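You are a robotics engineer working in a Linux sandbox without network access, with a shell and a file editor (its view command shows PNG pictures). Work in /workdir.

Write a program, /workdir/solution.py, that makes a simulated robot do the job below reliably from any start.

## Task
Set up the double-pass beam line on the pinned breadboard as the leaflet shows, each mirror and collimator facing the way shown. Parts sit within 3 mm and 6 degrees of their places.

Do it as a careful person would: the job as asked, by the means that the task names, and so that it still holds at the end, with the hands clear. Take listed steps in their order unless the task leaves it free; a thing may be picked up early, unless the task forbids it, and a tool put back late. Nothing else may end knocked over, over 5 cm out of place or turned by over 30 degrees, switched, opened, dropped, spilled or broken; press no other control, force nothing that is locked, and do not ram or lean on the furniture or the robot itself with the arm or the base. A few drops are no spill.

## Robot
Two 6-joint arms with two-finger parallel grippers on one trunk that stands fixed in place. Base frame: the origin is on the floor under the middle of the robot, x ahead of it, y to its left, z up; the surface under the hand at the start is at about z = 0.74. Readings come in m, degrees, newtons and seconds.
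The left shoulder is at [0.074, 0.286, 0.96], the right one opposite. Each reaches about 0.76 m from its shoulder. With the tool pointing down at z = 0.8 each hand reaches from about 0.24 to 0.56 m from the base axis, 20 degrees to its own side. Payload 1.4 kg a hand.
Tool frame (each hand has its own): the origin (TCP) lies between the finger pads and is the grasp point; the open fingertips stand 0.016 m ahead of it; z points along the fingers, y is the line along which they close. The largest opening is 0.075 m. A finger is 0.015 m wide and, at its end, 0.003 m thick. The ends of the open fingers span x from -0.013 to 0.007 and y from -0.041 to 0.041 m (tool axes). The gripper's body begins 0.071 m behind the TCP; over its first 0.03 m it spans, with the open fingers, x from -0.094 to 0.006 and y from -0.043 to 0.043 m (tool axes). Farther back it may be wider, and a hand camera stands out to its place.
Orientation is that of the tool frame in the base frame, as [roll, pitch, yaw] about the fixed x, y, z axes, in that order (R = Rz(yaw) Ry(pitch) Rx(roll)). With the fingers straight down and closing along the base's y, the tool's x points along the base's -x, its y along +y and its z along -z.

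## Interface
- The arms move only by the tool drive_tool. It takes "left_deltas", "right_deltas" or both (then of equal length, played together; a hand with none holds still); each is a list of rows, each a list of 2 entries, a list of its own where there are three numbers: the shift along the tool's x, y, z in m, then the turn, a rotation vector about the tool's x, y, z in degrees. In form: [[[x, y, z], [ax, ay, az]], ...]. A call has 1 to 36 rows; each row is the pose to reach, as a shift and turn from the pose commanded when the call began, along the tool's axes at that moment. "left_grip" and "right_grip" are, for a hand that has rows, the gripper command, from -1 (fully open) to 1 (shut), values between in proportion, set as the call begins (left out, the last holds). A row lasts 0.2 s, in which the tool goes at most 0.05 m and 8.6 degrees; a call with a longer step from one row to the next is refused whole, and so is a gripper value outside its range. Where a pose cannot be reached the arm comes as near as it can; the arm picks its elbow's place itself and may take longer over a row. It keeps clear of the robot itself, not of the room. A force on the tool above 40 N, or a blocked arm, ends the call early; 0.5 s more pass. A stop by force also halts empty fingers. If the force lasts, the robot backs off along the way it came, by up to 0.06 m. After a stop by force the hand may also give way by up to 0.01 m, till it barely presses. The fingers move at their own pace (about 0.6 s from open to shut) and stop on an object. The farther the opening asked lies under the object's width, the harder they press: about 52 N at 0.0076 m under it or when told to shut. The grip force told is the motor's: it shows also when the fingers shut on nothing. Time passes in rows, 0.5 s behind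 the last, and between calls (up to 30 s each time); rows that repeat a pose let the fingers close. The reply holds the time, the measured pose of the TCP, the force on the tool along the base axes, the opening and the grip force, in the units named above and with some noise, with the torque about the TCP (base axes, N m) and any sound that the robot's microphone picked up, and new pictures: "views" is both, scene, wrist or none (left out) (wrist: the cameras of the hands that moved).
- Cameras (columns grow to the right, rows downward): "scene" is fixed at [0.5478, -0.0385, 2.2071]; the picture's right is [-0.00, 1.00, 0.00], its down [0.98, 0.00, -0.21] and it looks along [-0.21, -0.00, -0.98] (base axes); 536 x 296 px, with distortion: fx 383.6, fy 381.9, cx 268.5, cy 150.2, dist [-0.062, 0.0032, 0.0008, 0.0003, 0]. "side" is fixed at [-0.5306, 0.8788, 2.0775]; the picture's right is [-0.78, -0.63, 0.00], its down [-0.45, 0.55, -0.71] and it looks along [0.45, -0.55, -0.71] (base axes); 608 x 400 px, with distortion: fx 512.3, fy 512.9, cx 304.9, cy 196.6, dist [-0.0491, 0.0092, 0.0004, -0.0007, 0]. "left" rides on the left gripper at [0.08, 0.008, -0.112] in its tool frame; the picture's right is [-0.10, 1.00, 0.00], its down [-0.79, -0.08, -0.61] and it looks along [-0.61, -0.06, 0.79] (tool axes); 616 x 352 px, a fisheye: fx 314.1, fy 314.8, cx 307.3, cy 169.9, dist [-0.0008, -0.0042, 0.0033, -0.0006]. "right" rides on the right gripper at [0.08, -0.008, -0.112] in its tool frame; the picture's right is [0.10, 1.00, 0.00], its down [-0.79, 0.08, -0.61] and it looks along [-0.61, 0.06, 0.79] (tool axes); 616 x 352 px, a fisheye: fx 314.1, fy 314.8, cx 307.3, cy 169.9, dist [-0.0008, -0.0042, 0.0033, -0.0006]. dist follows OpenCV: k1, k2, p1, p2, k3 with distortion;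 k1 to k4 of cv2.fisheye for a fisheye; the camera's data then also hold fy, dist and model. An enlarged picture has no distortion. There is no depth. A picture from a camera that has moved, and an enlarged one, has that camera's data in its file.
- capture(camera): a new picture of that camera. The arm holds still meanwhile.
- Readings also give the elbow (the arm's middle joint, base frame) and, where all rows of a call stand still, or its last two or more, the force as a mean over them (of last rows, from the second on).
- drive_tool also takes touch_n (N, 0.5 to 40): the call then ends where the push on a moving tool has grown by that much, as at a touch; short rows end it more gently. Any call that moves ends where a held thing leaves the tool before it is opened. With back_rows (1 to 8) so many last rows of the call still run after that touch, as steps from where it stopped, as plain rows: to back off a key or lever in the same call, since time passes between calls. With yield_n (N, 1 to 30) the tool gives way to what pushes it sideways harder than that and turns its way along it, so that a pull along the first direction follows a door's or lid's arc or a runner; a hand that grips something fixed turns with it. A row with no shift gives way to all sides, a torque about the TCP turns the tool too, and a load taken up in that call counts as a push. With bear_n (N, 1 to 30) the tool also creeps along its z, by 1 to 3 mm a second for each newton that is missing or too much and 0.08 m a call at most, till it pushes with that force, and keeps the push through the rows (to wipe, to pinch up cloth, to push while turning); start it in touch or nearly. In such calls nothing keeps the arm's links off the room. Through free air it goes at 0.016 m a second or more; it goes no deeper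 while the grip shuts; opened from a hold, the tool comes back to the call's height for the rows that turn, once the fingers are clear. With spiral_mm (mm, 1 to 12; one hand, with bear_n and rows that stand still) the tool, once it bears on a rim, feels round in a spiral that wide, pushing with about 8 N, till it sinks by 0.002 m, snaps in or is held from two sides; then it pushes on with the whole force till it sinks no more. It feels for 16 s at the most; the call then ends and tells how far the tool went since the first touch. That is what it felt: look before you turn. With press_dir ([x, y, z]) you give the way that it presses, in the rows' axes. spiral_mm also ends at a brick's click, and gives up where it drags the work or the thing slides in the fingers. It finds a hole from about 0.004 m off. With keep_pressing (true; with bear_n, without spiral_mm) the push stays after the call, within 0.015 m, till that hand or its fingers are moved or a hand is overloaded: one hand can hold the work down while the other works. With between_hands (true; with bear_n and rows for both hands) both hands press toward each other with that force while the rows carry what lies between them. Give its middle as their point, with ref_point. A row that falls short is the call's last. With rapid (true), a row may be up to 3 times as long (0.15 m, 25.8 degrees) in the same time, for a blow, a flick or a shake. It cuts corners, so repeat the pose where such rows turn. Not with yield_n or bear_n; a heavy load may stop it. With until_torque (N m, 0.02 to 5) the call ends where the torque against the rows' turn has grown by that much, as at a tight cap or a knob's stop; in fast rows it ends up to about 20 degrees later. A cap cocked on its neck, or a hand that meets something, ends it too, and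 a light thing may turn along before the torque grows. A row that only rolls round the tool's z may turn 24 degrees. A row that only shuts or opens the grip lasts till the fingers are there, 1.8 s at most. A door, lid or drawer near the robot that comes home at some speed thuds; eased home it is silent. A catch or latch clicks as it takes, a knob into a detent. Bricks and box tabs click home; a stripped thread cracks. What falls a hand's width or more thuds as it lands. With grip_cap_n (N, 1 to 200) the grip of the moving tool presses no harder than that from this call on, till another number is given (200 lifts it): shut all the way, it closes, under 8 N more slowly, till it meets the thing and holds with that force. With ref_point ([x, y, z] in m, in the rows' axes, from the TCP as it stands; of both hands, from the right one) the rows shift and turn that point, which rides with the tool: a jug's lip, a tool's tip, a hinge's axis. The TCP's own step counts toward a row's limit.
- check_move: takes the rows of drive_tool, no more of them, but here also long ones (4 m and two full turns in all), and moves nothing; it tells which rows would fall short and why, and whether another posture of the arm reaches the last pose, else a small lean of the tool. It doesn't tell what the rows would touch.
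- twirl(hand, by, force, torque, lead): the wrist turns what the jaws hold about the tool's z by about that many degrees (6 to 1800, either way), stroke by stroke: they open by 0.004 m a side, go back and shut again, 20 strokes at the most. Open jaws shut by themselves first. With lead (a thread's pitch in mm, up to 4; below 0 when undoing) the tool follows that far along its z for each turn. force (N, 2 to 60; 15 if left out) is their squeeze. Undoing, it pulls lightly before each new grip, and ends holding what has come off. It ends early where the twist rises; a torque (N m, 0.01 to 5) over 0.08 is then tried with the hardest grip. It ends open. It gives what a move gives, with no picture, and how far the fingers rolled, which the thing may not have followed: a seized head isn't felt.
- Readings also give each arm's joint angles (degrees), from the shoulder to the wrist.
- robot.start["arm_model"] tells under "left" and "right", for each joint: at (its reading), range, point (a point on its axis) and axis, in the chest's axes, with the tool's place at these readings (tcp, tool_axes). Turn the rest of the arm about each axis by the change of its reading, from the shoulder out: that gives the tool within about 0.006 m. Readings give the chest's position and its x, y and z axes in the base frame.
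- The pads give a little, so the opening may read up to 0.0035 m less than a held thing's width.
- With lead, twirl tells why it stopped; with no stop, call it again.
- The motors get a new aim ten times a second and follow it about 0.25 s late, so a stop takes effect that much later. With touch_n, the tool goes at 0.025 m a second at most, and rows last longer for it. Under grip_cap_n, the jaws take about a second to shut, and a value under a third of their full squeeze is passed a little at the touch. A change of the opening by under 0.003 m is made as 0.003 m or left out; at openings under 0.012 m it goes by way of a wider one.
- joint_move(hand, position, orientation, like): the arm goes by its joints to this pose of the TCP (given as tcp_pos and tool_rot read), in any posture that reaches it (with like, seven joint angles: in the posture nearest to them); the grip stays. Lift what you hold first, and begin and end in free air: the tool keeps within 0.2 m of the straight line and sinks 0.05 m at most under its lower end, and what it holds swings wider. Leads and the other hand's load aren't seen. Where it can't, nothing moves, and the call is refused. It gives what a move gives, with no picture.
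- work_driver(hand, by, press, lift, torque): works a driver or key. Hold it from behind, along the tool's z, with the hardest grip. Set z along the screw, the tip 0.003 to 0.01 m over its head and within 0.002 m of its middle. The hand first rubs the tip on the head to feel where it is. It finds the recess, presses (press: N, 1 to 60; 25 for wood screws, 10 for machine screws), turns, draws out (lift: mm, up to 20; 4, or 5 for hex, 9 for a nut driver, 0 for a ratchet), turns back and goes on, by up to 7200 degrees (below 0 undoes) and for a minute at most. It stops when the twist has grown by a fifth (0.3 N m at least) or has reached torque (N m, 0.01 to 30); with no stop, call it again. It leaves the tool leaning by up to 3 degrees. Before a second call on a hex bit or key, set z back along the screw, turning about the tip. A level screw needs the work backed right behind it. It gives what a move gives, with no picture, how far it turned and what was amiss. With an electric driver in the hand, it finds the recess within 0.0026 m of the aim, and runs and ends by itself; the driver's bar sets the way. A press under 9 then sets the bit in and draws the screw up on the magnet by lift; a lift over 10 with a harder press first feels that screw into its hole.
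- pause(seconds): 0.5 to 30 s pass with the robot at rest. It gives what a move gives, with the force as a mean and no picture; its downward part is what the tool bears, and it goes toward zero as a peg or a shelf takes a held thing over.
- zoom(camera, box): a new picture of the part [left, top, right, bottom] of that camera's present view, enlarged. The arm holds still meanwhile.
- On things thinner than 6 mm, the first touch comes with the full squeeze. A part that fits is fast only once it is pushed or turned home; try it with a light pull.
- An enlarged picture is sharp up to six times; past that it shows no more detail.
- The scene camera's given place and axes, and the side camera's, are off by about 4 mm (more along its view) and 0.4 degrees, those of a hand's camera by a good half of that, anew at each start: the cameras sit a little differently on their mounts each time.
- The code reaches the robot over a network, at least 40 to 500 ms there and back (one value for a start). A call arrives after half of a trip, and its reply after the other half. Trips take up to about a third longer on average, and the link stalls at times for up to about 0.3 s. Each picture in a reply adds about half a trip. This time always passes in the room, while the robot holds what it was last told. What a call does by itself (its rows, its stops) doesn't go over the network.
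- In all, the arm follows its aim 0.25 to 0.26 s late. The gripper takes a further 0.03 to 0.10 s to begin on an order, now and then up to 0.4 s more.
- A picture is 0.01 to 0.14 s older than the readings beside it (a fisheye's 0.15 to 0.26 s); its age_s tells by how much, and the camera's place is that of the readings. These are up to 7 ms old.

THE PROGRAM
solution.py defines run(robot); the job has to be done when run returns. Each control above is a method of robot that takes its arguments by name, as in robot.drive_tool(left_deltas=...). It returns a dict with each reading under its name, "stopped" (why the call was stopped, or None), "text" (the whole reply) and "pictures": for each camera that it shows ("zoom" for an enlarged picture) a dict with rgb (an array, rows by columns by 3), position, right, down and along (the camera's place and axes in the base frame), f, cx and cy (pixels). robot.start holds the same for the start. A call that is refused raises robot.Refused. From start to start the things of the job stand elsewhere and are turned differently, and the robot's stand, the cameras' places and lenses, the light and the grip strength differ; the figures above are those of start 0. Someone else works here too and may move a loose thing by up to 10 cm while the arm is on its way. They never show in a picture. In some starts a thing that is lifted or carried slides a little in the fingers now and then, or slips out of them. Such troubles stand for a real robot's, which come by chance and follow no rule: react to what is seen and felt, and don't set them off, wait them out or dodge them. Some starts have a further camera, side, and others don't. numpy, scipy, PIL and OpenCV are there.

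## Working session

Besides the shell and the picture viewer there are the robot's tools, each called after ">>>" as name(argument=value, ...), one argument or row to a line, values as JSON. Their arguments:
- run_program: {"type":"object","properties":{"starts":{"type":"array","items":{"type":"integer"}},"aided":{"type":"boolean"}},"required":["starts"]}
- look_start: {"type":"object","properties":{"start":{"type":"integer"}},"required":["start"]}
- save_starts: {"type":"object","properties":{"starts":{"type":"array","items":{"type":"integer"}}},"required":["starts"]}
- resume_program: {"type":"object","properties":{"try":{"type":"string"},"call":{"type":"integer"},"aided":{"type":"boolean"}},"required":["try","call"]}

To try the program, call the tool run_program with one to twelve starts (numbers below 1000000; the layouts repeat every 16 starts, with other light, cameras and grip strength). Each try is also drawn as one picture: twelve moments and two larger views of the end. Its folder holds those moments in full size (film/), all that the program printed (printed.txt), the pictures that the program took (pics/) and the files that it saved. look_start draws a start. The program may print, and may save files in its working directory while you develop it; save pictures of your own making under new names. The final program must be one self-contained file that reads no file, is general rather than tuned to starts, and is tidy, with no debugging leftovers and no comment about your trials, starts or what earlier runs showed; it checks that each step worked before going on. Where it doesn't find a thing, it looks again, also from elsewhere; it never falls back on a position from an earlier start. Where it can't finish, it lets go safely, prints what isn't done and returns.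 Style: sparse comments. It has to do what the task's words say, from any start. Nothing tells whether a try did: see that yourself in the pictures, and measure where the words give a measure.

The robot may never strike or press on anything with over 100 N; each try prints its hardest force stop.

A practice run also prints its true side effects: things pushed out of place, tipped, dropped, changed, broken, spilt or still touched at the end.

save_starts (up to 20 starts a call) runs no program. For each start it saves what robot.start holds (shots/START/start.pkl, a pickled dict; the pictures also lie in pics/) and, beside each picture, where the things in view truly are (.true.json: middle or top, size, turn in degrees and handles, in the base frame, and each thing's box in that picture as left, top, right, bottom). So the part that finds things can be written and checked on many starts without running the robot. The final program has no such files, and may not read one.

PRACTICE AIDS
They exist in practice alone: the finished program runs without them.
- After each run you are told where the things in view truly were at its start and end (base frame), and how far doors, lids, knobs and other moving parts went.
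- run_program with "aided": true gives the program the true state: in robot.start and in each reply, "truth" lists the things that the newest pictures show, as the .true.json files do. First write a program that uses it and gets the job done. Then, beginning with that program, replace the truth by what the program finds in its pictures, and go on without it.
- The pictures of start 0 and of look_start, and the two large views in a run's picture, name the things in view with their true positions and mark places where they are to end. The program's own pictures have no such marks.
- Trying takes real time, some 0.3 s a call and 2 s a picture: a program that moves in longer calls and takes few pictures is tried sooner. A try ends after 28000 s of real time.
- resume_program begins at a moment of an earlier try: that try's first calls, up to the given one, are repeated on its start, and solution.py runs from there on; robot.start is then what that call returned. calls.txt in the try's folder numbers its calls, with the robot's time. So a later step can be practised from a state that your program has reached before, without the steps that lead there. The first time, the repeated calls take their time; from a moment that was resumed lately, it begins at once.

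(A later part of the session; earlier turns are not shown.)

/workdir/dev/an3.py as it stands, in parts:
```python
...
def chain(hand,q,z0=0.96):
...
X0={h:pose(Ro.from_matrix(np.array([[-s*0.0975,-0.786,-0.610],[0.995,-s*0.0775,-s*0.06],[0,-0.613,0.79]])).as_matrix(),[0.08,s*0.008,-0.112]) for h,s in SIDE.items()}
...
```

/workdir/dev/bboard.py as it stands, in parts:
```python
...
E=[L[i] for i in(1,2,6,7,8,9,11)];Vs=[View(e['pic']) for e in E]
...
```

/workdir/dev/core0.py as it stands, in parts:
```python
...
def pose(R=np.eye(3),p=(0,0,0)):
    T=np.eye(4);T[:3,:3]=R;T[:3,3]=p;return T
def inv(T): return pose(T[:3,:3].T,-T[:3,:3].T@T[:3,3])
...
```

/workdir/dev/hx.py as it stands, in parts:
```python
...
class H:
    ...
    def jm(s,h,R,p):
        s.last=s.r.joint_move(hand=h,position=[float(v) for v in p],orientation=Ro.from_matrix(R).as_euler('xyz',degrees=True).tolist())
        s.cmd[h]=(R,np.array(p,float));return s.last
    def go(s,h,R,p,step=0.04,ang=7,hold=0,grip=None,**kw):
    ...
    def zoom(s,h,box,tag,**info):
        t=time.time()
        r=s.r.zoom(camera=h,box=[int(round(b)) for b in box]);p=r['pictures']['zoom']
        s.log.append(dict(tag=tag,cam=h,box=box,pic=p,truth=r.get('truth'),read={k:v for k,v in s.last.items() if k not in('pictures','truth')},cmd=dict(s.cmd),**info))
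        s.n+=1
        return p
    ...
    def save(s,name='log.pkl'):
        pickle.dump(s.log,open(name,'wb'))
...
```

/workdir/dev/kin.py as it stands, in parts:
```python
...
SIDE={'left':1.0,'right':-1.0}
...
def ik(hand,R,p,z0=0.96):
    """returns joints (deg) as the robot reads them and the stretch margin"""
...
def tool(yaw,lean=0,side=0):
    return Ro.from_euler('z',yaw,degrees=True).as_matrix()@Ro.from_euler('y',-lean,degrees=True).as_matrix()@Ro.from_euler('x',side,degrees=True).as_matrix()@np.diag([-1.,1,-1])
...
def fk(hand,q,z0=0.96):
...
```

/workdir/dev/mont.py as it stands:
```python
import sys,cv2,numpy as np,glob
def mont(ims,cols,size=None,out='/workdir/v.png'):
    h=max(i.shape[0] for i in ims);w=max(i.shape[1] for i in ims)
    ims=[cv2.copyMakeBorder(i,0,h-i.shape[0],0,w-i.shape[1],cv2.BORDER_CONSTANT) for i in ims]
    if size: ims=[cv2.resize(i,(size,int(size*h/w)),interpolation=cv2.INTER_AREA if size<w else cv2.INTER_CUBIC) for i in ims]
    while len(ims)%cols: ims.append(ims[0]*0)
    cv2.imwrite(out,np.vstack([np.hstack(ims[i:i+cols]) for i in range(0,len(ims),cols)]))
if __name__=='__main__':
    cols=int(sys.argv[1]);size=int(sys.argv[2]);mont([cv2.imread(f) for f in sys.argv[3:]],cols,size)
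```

View /workdir/v.png

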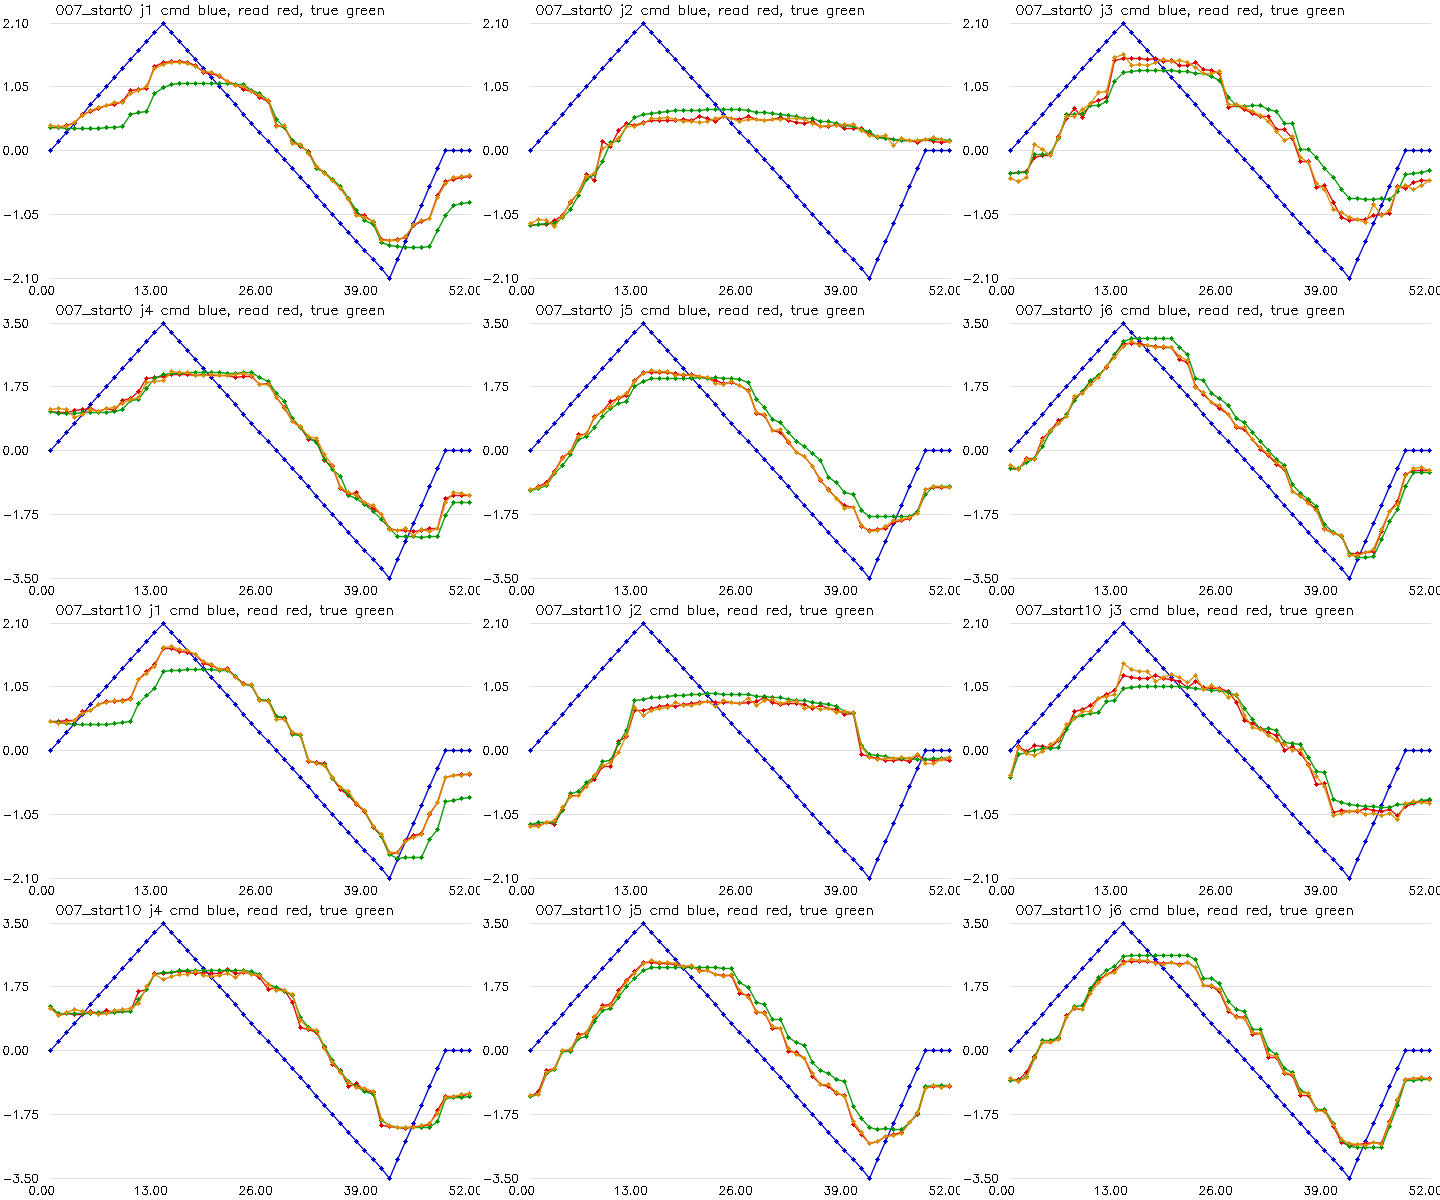

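```bash
cd /workdir; cat > solution.py <<'E'
import sys; sys.path.insert(0,'/workdir/dev')
from hx import *
def run(robot):
    x=H(robot);rng=np.random.default_rng(1)
    T={t['name']:t for t in robot.start['truth']}
    b=np.array(T['framed lens']['centre'])+[-0.036,0.266,-0.02]
    park={'left':[0.3,0.45,0.95],'right':[0.3,-0.45,0.95]}
    for h in SIDE: x.jm(h,tool(0),park[h])
    h='right'
    def rows(qs):
        R0,p0=x.cmd[h];out=[]
        for q in qs:
            R,p=fk(h,q);out.append([(R0.T@(p-p0)).tolist(),Ro.from_matrix(R0.T@R).as_rotvec(degrees=True).tolist()])
        x.last=robot.drive_tool(right_deltas=out);x.cmd[h]=(R,p)
    p=b+[0.02,-0.08,0.085];R=tool(0,20)
    x.jm(h,R,p+[0,0,0.05]);x.go(h,R,p,hold=1)
    q0,_=ik(h,R,p);d=np.array([1,1,-1,-1,1,1.]);lag=np.array([.8,1.8,1,1.5,1.3,.9])
    for mode,(back,n,hold) in enumerate([(1,1,0),(1,2,0),(1,4,0),(2,2,0),(2,4,0),(2,2,2)]):
        for k in range(8):
            q=q0+rng.uniform(-.4,.4,6)
            a=q-d*(lag+back*np.array([1,1,1,1.5,1.5,1.5]));s=a+2*d*lag;e=q+d*lag
            rows([a,a,a,s]+[s+(e-s)*(i+1)/n for i in range(n)]+[e]*hold)
            x.zoom(h,[188,0,428,240],'rep',mode=mode,q=q,e=e)
            if k==7:
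                rows([q]);x.zoom(h,[188,0,428,240],'park',mode=mode,q=q,e=q)
    # small wrist steps from the parked state
    for mode in range(2):
      for k in range(12):
        q=q0.copy();a=q-d*(lag+2);s=a+2*d*lag;e=q+d*lag
        rows([a,a,a,s,(s+e)/2,e,e,e,q]);x.zoom(h,[188,0,428,240],'pre',mode=mode,q=q,e=q)
        e=q+np.array([0,0,0,1,1,1])*(1 if k%2 else -1)*(lag-.2+k*.12)
        rows([e,q] if mode else [e,e,e,e,q]);x.zoom(h,[188,0,428,240],'post',mode=mode,q=q,e=e)
    pickle.dump(b,open('b.pkl','wb'))
    x.save()
E
```

```text
(no output)
```

>>> run_program(
  starts=[0,10],
  aided=true,
)

```text
start 0: the program ran to its end; ended at 208 s after 208 calls; force stops 0; side effects: none; picture: runs/009_start0/film.png
truly, at the start (base frame, m): input collimator middle [0.378, 0.308, 0.763], turned 151.0 degrees; isolator middle [0.306, 0.056, 0.762], turned -73.0 degrees; splitter block middle [0.293, 0.169, 0.762], turned 0.0 degrees; modulator middle [0.245, -0.396, 0.766], turned -67.0 degrees; iris mount middle [0.57, 0.077, 0.767], turned -5.0 degrees; end mirror middle [0.472, 0.277, 0.763], turned -162.0 degrees; folding mirror middle [0.329, -0.214, 0.763], turned 61.0 degrees; shutter block middle [0.235, -0.036, 0.763], turned -138.0 degrees; output collimator middle [0.319, -0.357, 0.763], turned 174.0 degrees; slotted holder middle [0.385, 0.176, 0.757], turned -15.0 degrees; slotted holder middle [0.467, 0.196, 0.757], turned -153.0 degrees; slotted holder middle [0.246, 0.275, 0.757], turned -73.0 degrees; slotted holder middle [0.277, -0.095, 0.757], turned 80.0 degrees; half-wave plate middle [0.489, -0.374, 0.77], turned -90.0 degrees; framed lens middle [0.489, -0.326, 0.77], turned -90.0 degrees; quarter-wave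 plate middle [0.417, -0.326, 0.77], turned -90.0 degrees
truly, at the end (base frame, m): input collimator middle [0.378, 0.308, 0.763], turned 151.0 degrees; isolator middle [0.306, 0.056, 0.762], turned -73.0 degrees; splitter block middle [0.293, 0.169, 0.762], turned 0.0 degrees; modulator middle [0.245, -0.396, 0.766], turned -67.0 degrees; iris mount middle [0.57, 0.077, 0.767], turned -5.0 degrees; end mirror middle [0.472, 0.277, 0.763], turned -162.0 degrees; folding mirror middle [0.329, -0.214, 0.763], turned 61.0 degrees; shutter block middle [0.235, -0.036, 0.763], turned -138.0 degrees; output collimator middle [0.319, -0.357, 0.763], turned 174.0 degrees; slotted holder middle [0.385, 0.176, 0.757], turned -15.0 degrees; slotted holder middle [0.467, 0.196, 0.757], turned -153.0 degrees; slotted holder middle [0.246, 0.275, 0.757], turned -73.0 degrees; slotted holder middle [0.277, -0.095, 0.757], turned 80.0 degrees; half-wave plate middle [0.489, -0.374, 0.77], turned -90.0 degrees; framed lens middle [0.489, -0.326, 0.77], turned -90.0 degrees; quarter-wave plate middle [0.417, -0.326, 0.77], turned -90.0 degrees

start 10: the program ran to its end; ended at 244 s after 208 calls; force stops 0; side effects: none; picture: runs/009_start10/film.png
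truly, at the start (base frame, m): input collimator middle [0.245, 0.052, 0.763], turned -92.0 degrees; isolator middle [0.215, -0.268, 0.762], turned 12.0 degrees; splitter block middle [0.293, 0.319, 0.762], turned 129.0 degrees; modulator middle [0.28, -0.033, 0.766], turned -164.0 degrees; iris mount middle [0.199, 0.184, 0.767], turned -101.0 degrees; end mirror middle [0.541, 0.28, 0.763], turned 121.0 degrees; folding mirror middle [0.529, -0.24, 0.763], turned 62.0 degrees; shutter block middle [0.216, 0.374, 0.763], turned 126.0 degrees; output collimator middle [0.263, -0.151, 0.763], turned -134.0 degrees; slotted holder middle [0.265, 0.248, 0.757], turned 70.0 degrees; slotted holder middle [0.376, 0.301, 0.757], turned -62.0 degrees; slotted holder middle [0.466, 0.367, 0.757], turned -134.0 degrees; slotted holder middle [0.536, -0.028, 0.757], turned -55.0 degrees; half-wave plate middle [0.439, -0.274, 0.77], turned -90.0 degrees; framed lens middle [0.439, -0.226, 0.77], turned -90.0 degrees; quarter-wave plate middle [0.367, -0.226, 0.77], turned -90.0 degrees
truly, at the end (base frame, m): input collimator middle [0.245, 0.052, 0.763], turned -92.0 degrees; isolator middle [0.215, -0.268, 0.762], turned 12.0 degrees; splitter block middle [0.293, 0.319, 0.762], turned 129.0 degrees; modulator middle [0.28, -0.033, 0.766], turned -164.0 degrees; iris mount middle [0.199, 0.184, 0.767], turned -101.0 degrees; end mirror middle [0.541, 0.28, 0.763], turned 121.0 degrees; folding mirror middle [0.529, -0.24, 0.763], turned 62.0 degrees; shutter block middle [0.216, 0.374, 0.763], turned 126.0 degrees; output collimator middle [0.263, -0.151, 0.763], turned -134.0 degrees; slotted holder middle [0.265, 0.248, 0.757], turned 70.0 degrees; slotted holder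 middle [0.376, 0.301, 0.757], turned -62.0 degrees; slotted holder middle [0.466, 0.367, 0.757], turned -134.0 degrees; slotted holder middle [0.536, -0.028, 0.757], turned -55.0 degrees; half-wave plate middle [0.439, -0.274, 0.77], turned -90.0 degrees; framed lens middle [0.439, -0.226, 0.77], turned -90.0 degrees; quarter-wave plate middle [0.367, -0.226, 0.77], turned -90.0 degrees
```

```bash
cd /workdir/dev; python3 an1.py 009_start0 009_start10; cat > an5.py <<'E'
from an3 import *
h='right'
for run in ['009_start0','009_start10']:
    b,O=pickle.load(open(f'cal_{run}.pkl','rb'));L=pickle.load(open(f'../runs/{run}/log.pkl','rb'))
    q=lambda T:ik(h,T[:3,:3],T[:3,3])[0]
    for o,e in zip(O,L): o.update(mode=e['mode'],q=e['q'],e=e['e'],qt=q(pose(p=b)@inv(o['T'])@inv(X0[h])),qr=q(o['cam']@inv(X0[h])))
    base=np.median([o['qt']-o['q'] for o in O if o['tag']=='rep'],0);print(run,base)
    for m in range(6):
        o=[o for o in O if o['tag']=='rep' and o['mode']==m];E=np.array([e['qt']-e['q']-base for e in o])
        P=np.array([fk(h,e['qt']-base)[1]-fk(h,e['q'])[1] for e in o])*1000
        pk=[e for e in O if e['tag']=='park' and e['mode']==m][0]
        print(m,'mean',E.mean(0).round(2),'sd',E.std(0).round(2),'mm',P.std(0).round(2),'park',(pk['qt']-o[-1]['qt']).round(2))
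    print('read lag',np.mean([o['e']-o['qr'] for o in O if o['tag']=='rep'],0))
    pre=[o for o in O if o['tag']=='pre'];post=[o for o in O if o['tag']=='post']
    print('pre',np.mean([o['qt']-o['q']-base for o in pre],0),np.std([o['qt']-o['q'] for o in pre],0),np.std([fk(h,o['qt']-base)[1] for o in pre],0)*1000)
    for a,c in zip(pre,post): print(c['mode'],(c['e']-a['qt']+base)[3:].round(2),(c['qt']-a['qt']).round(2))
    # stiffness
    A=[];B=[]
    for o in O:
        r=o['read'];P,Ax,T=chain(h,o['qr']);J=np.vstack([np.cross(Ax,T[:3,3]-P).T,Ax.T])
        B.append(J.T@np.r_[r[h+'_contact_force'],r[h+'_wrist_torque']]);A.append(np.radians(o['e' if o['tag']=='rep' else 'q']-o['qr']))
    A=np.array(A);B=np.array(B);print('kp',[np.polyfit(A[:,j],B[:,j],1).round(2) for j in range(6)])
E
python3 an5.py
```

```text
[218, 220, 219, 218, 225, 217, 214, 219, 210, 216, 215, 213, 220, 214, 219, 218, 215, 213, 213, 217, 220, 213, 217, 212, 218, 214, 216, 221, 231, 219, 221, 221, 216, 226, 231, 215, 214, 215, 218, 214, 215, 216, 213, 219, 215, 209, 210, 212, 215, 215, 212, 215, 211, 210, 213, 213, 213, 214, 214, 211, 213, 213, 214, 212, 215, 212, 213, 212, 214, 216, 216, 214, 216, 221, 216, 213, 213, 221, 216, 215, 214, 215, 214, 214, 214, 214, 216, 214, 213, 213, 214, 214, 215, 214, 213, 216, 215, 215, 214, 215, 214, 214]
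[219, 220, 219, 214, 223, 221, 213, 220, 220, 214, 212, 214, 214, 217, 216, 224, 216, 217, 209, 219, 218, 218, 214, 212, 219, 220, 216, 220, 226, 220, 217, 212, 212, 224, 224, 223, 213, 209, 217, 212, 215, 215, 209, 218, 216, 215, 212, 214, 211, 221, 210, 217, 218, 216, 215, 215, 218, 215, 218, 215, 217, 217, 217, 216, 219, 215, 217, 219, 220, 211, 220, 212, 219, 208, 218, 217, 217, 210, 219, 220, 217, 216, 218, 218, 218, 218, 217, 216, 218, 219, 220, 219, 218, 216, 218, 216, 218, 216, 219, 216, 219, 217]
009_start0 [ 1.302 -2.043  4.424 -2.732  1.748  0.726]
0 mean [-0.08 -0.13  0.1   0.27 -0.11 -0.16] sd [0.12 0.23 0.23 0.2  0.12 0.19] mm [0.66 1.   0.84] park [ 0.22  0.26 -0.15 -1.02  0.76  0.55]
1 mean [-0.01  0.   -0.02  0.06  0.07 -0.  ] sd [0.09 0.1  0.11 0.18 0.13 0.08] mm [0.81 0.5  0.6 ] park [ 0.06  0.11 -0.31 -0.3   0.34  0.25]
2 mean [ 0.01 -0.01 -0.07 -0.06  0.23  0.18] sd [0.07 0.07 0.09 0.13 0.05 0.06] mm [0.29 0.41 0.31] park [ 0.11  0.02 -0.03 -0.23  0.31  0.25]
3 mean [-0.01 -0.16  0.34  0.28 -0.42 -0.34] sd [0.1  0.2  0.33 0.22 0.12 0.1 ] mm [0.65 0.76 0.42] park [ 0.26  0.2  -0.25 -1.19  0.79  0.6 ]
4 mean [-0.05 -0.2   0.24 -0.12 -0.06  0.01] sd [0.08 0.13 0.25 0.22 0.12 0.05] mm [0.43 0.44 0.2 ] park [ 0.1   0.08 -0.28 -0.29  0.37  0.39]
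5 mean [ 0.2   0.04 -0.15 -0.29  0.49  0.41] sd [0.06 0.04 0.09 0.14 0.09 0.08] mm [0.56 0.45 0.39] park [ 0.02  0.01 -0.02 -0.06  0.04  0.03]
read lag [ 0.467  1.422 -1.211 -1.389  1.346  0.759]
pre [ 0.132 -0.096  0.085 -0.401  0.283  0.372] [0.064 0.086 0.151 0.136 0.098 0.135] [0.361 0.428 0.49 ]
0 [-0.86 -1.58 -1.28] [-0.01 -0.   -0.02 -0.06 -0.01 -0.08]
0 [1.77 0.95 0.51] [ 0.   -0.   -0.01  0.3   0.27  0.01]
0 [-0.98 -1.57 -1.33] [-0.    0.01 -0.03 -0.29 -0.   -0.57]
0 [2.19 1.15 0.87] [-0.   -0.01 -0.01  0.51  0.34  0.33]
0 [-1.48 -1.81 -1.49] [-0.01 -0.   -0.01 -0.16 -0.01 -0.5 ]
0 [2.15 1.37 0.75] [-0.   -0.   -0.01  0.33  0.29  0.2 ]
0 [-1.8  -2.01 -1.73] [-0.01 -0.   -0.01 -0.25 -0.02 -0.83]
0 [2.55 1.78 1.26] [-0.   -0.01 -0.02  0.72  0.88  0.68]
0 [-1.7  -2.27 -2.12] [-0.01 -0.   -0.01 -0.74 -0.49 -1.14]
0 [2.66 2.03 1.35] [-0.   -0.01 -0.02  1.3   1.13  0.82]
0 [-1.78 -2.67 -2.37] [-0.    0.   -0.03 -0.55 -0.63 -1.03]
0 [3.08 2.   1.51] [-0.   -0.   -0.03  1.5   1.27  0.76]
1 [-0.97 -1.24 -0.95] [-0.   -0.01  0.   -0.01  0.01  0.  ]
1 [1.82 0.96 0.47] [-0.01 -0.01 -0.01 -0.    0.   -0.  ]
1 [-1.31 -1.76 -1.22] [-0.01 -0.01 -0.   -0.   -0.01 -0.01]
1 [2.22 1.24 0.74] [-0.   -0.   -0.01  0.28 -0.   -0.  ]
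1 [-1.55 -1.91 -1.62] [-0.01 -0.   -0.01 -0.04 -0.01 -0.22]
1 [2.48 1.36 1.02] [-0.01 -0.01  0.    0.14  0.    0.11]
1 [-1.73 -2.28 -2.  ] [-0.    0.   -0.01  0.01  0.   -0.34]
1 [2.61 1.74 1.03] [-0.01 -0.01  0.01  0.15  0.14  0.13]
1 [-1.77 -2.27 -1.66] [-0.   -0.01 -0.   -0.02  0.   -0.1 ]
1 [2.62 1.86 1.52] [-0.   -0.   -0.01  0.23  0.19  0.31]
1 [-2.06 -2.47 -2.27] [-0.    0.   -0.02 -0.11 -0.   -0.4 ]
1 [2.91 2.06 1.54] [-0.01 -0.   -0.01  0.55  0.32  0.3 ]
kp [array([-50.35,  -0.08]), array([24.27,  0.48]), array([-164.93,   -0.47]), array([-74.65,   0.44]), array([ 4.91, -0.02]), array([-16.7 ,  -0.05])]
009_start10 [ 0.012 -1.895  5.232 -5.033 -2.086 -2.152]
0 mean [ 0.08 -0.03  0.23 -0.02 -0.15 -0.04] sd [0.09 0.15 0.16 0.12 0.12 0.13] mm [0.21 0.59 0.52] park [ 0.04  0.01 -0.07 -0.13  0.3   0.22]
1 mean [-0.03  0.    0.    0.06  0.02  0.03] sd [0.04 0.08 0.21 0.22 0.06 0.06] mm [0.44 0.35 0.4 ] park [ 0.01  0.01 -0.18 -0.01  0.07  0.11]
2 mean [-0.11  0.01 -0.04  0.01  0.06 -0.01] sd [0.07 0.09 0.13 0.15 0.1  0.06] mm [0.32 0.37 0.32] park [ 0.01  0.01 -0.03 -0.13  0.01  0.05]
3 mean [ 0.06  0.12 -0.2   0.18 -0.1   0.02] sd [0.06 0.1  0.19 0.13 0.15 0.14] mm [0.61 0.59 0.53] park [ 0.01 -0.   -0.05 -0.26  0.29  0.34]
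4 mean [-0.07 -0.08  0.07 -0.08 -0.02 -0.01] sd [0.09 0.1  0.17 0.22 0.15 0.05] mm [0.49 0.38 0.31] park [ 0.01  0.05 -0.03 -0.17  0.12  0.14]
5 mean [ 0.06  0.08 -0.12 -0.24  0.11  0.12] sd [0.07 0.13 0.17 0.19 0.05 0.16] mm [0.83 0.47 0.5 ] park [ 0.01  0.   -0.01 -0.02  0.01  0.04]
read lag [ 0.495  1.335 -1.083 -1.554  1.174  0.966]
pre [ 0.082  0.136 -0.257  0.026  0.078  0.103] [0.057 0.106 0.164 0.198 0.069 0.103] [0.539 0.454 0.533]
0 [-1.03 -1.25 -0.74] [ 0.   -0.01 -0.   -0.01  0.01  0.01]
0 [1.39 1.2  0.75] [-0.01 -0.01  0.   -0.01  0.1   0.21]
0 [-1.63 -1.45 -1.17] [-0.01 -0.01  0.01 -0.39 -0.   -0.  ]
0 [1.8  1.4  1.05] [-0.   -0.01 -0.    0.    0.09  0.18]
0 [-1.88 -1.62 -1.4 ] [-0.01  0.01 -0.04 -0.25 -0.02 -0.21]
0 [1.77 1.66 1.31] [-0.01 -0.01  0.    0.22  0.21  0.46]
0 [-1.83 -1.94 -1.51] [-0.   -0.01  0.   -0.09 -0.47 -0.22]
0 [2.25 1.77 1.42] [-0.01 -0.02  0.02  0.56  0.59  0.52]
0 [-2.51 -2.07 -1.74] [-0.    0.01 -0.01 -1.2  -0.6  -0.64]
0 [1.95 2.22 1.73] [-0.01 -0.04  0.05  0.18  0.95  0.87]
0 [-2.31 -2.37 -1.84] [ 0.01  0.01 -0.04 -0.62 -0.76 -0.57]
0 [2.74 2.34 2.  ] [-0.01 -0.03  0.01  1.21  1.22  1.15]
1 [-1.36 -1.16 -0.9 ] [-0.   -0.01  0.   -0.01  0.    0.  ]
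1 [1.63 1.17 0.84] [-0.01  0.   -0.03  0.01 -0.01 -0.  ]
1 [-1.5  -1.33 -1.07] [-0.   -0.   -0.01 -0.01 -0.   -0.  ]
1 [1.93 1.34 1.16] [-0.    0.   -0.02  0.01  0.    0.15]
1 [-2.01 -1.82 -1.49] [-0.   -0.01  0.   -0.15 -0.   -0.  ]
1 [1.7  1.53 1.24] [ 0.   -0.   -0.01  0.    0.03  0.11]
1 [-2.13 -1.87 -1.59] [ 0.   -0.01  0.01 -0.06  0.01 -0.05]
1 [1.88 1.99 1.38] [-0.   -0.01  0.02 -0.01  0.19  0.1 ]
1 [-2.18 -2.2  -1.95] [ 0.   -0.   -0.01 -0.07  0.01 -0.1 ]
1 [2.41 2.07 1.61] [-0.   -0.01  0.01  0.11  0.19  0.18]
1 [-2.47 -2.43 -2.06] [-0.    0.   -0.01 -0.59 -0.25 -0.15]
1 [2.2  2.39 1.92] [-0.   -0.02  0.02  0.06  0.32  0.45]
kp [array([-65.44,  -0.06]), array([27.58,  0.47]), array([-157.56,    0.26]), array([-95.55,  -0.19]), array([ 7.97, -0.02]), array([-26.43,   0.02])]
```

```bash
cd /workdir/dev; python3 -c "
import cv2
from mont import mont
mont([cv2.imread(f'../shots/{s}/pics/000_scene.png') for s in range(16)],4,480)
"
```

```text
(no output)
```

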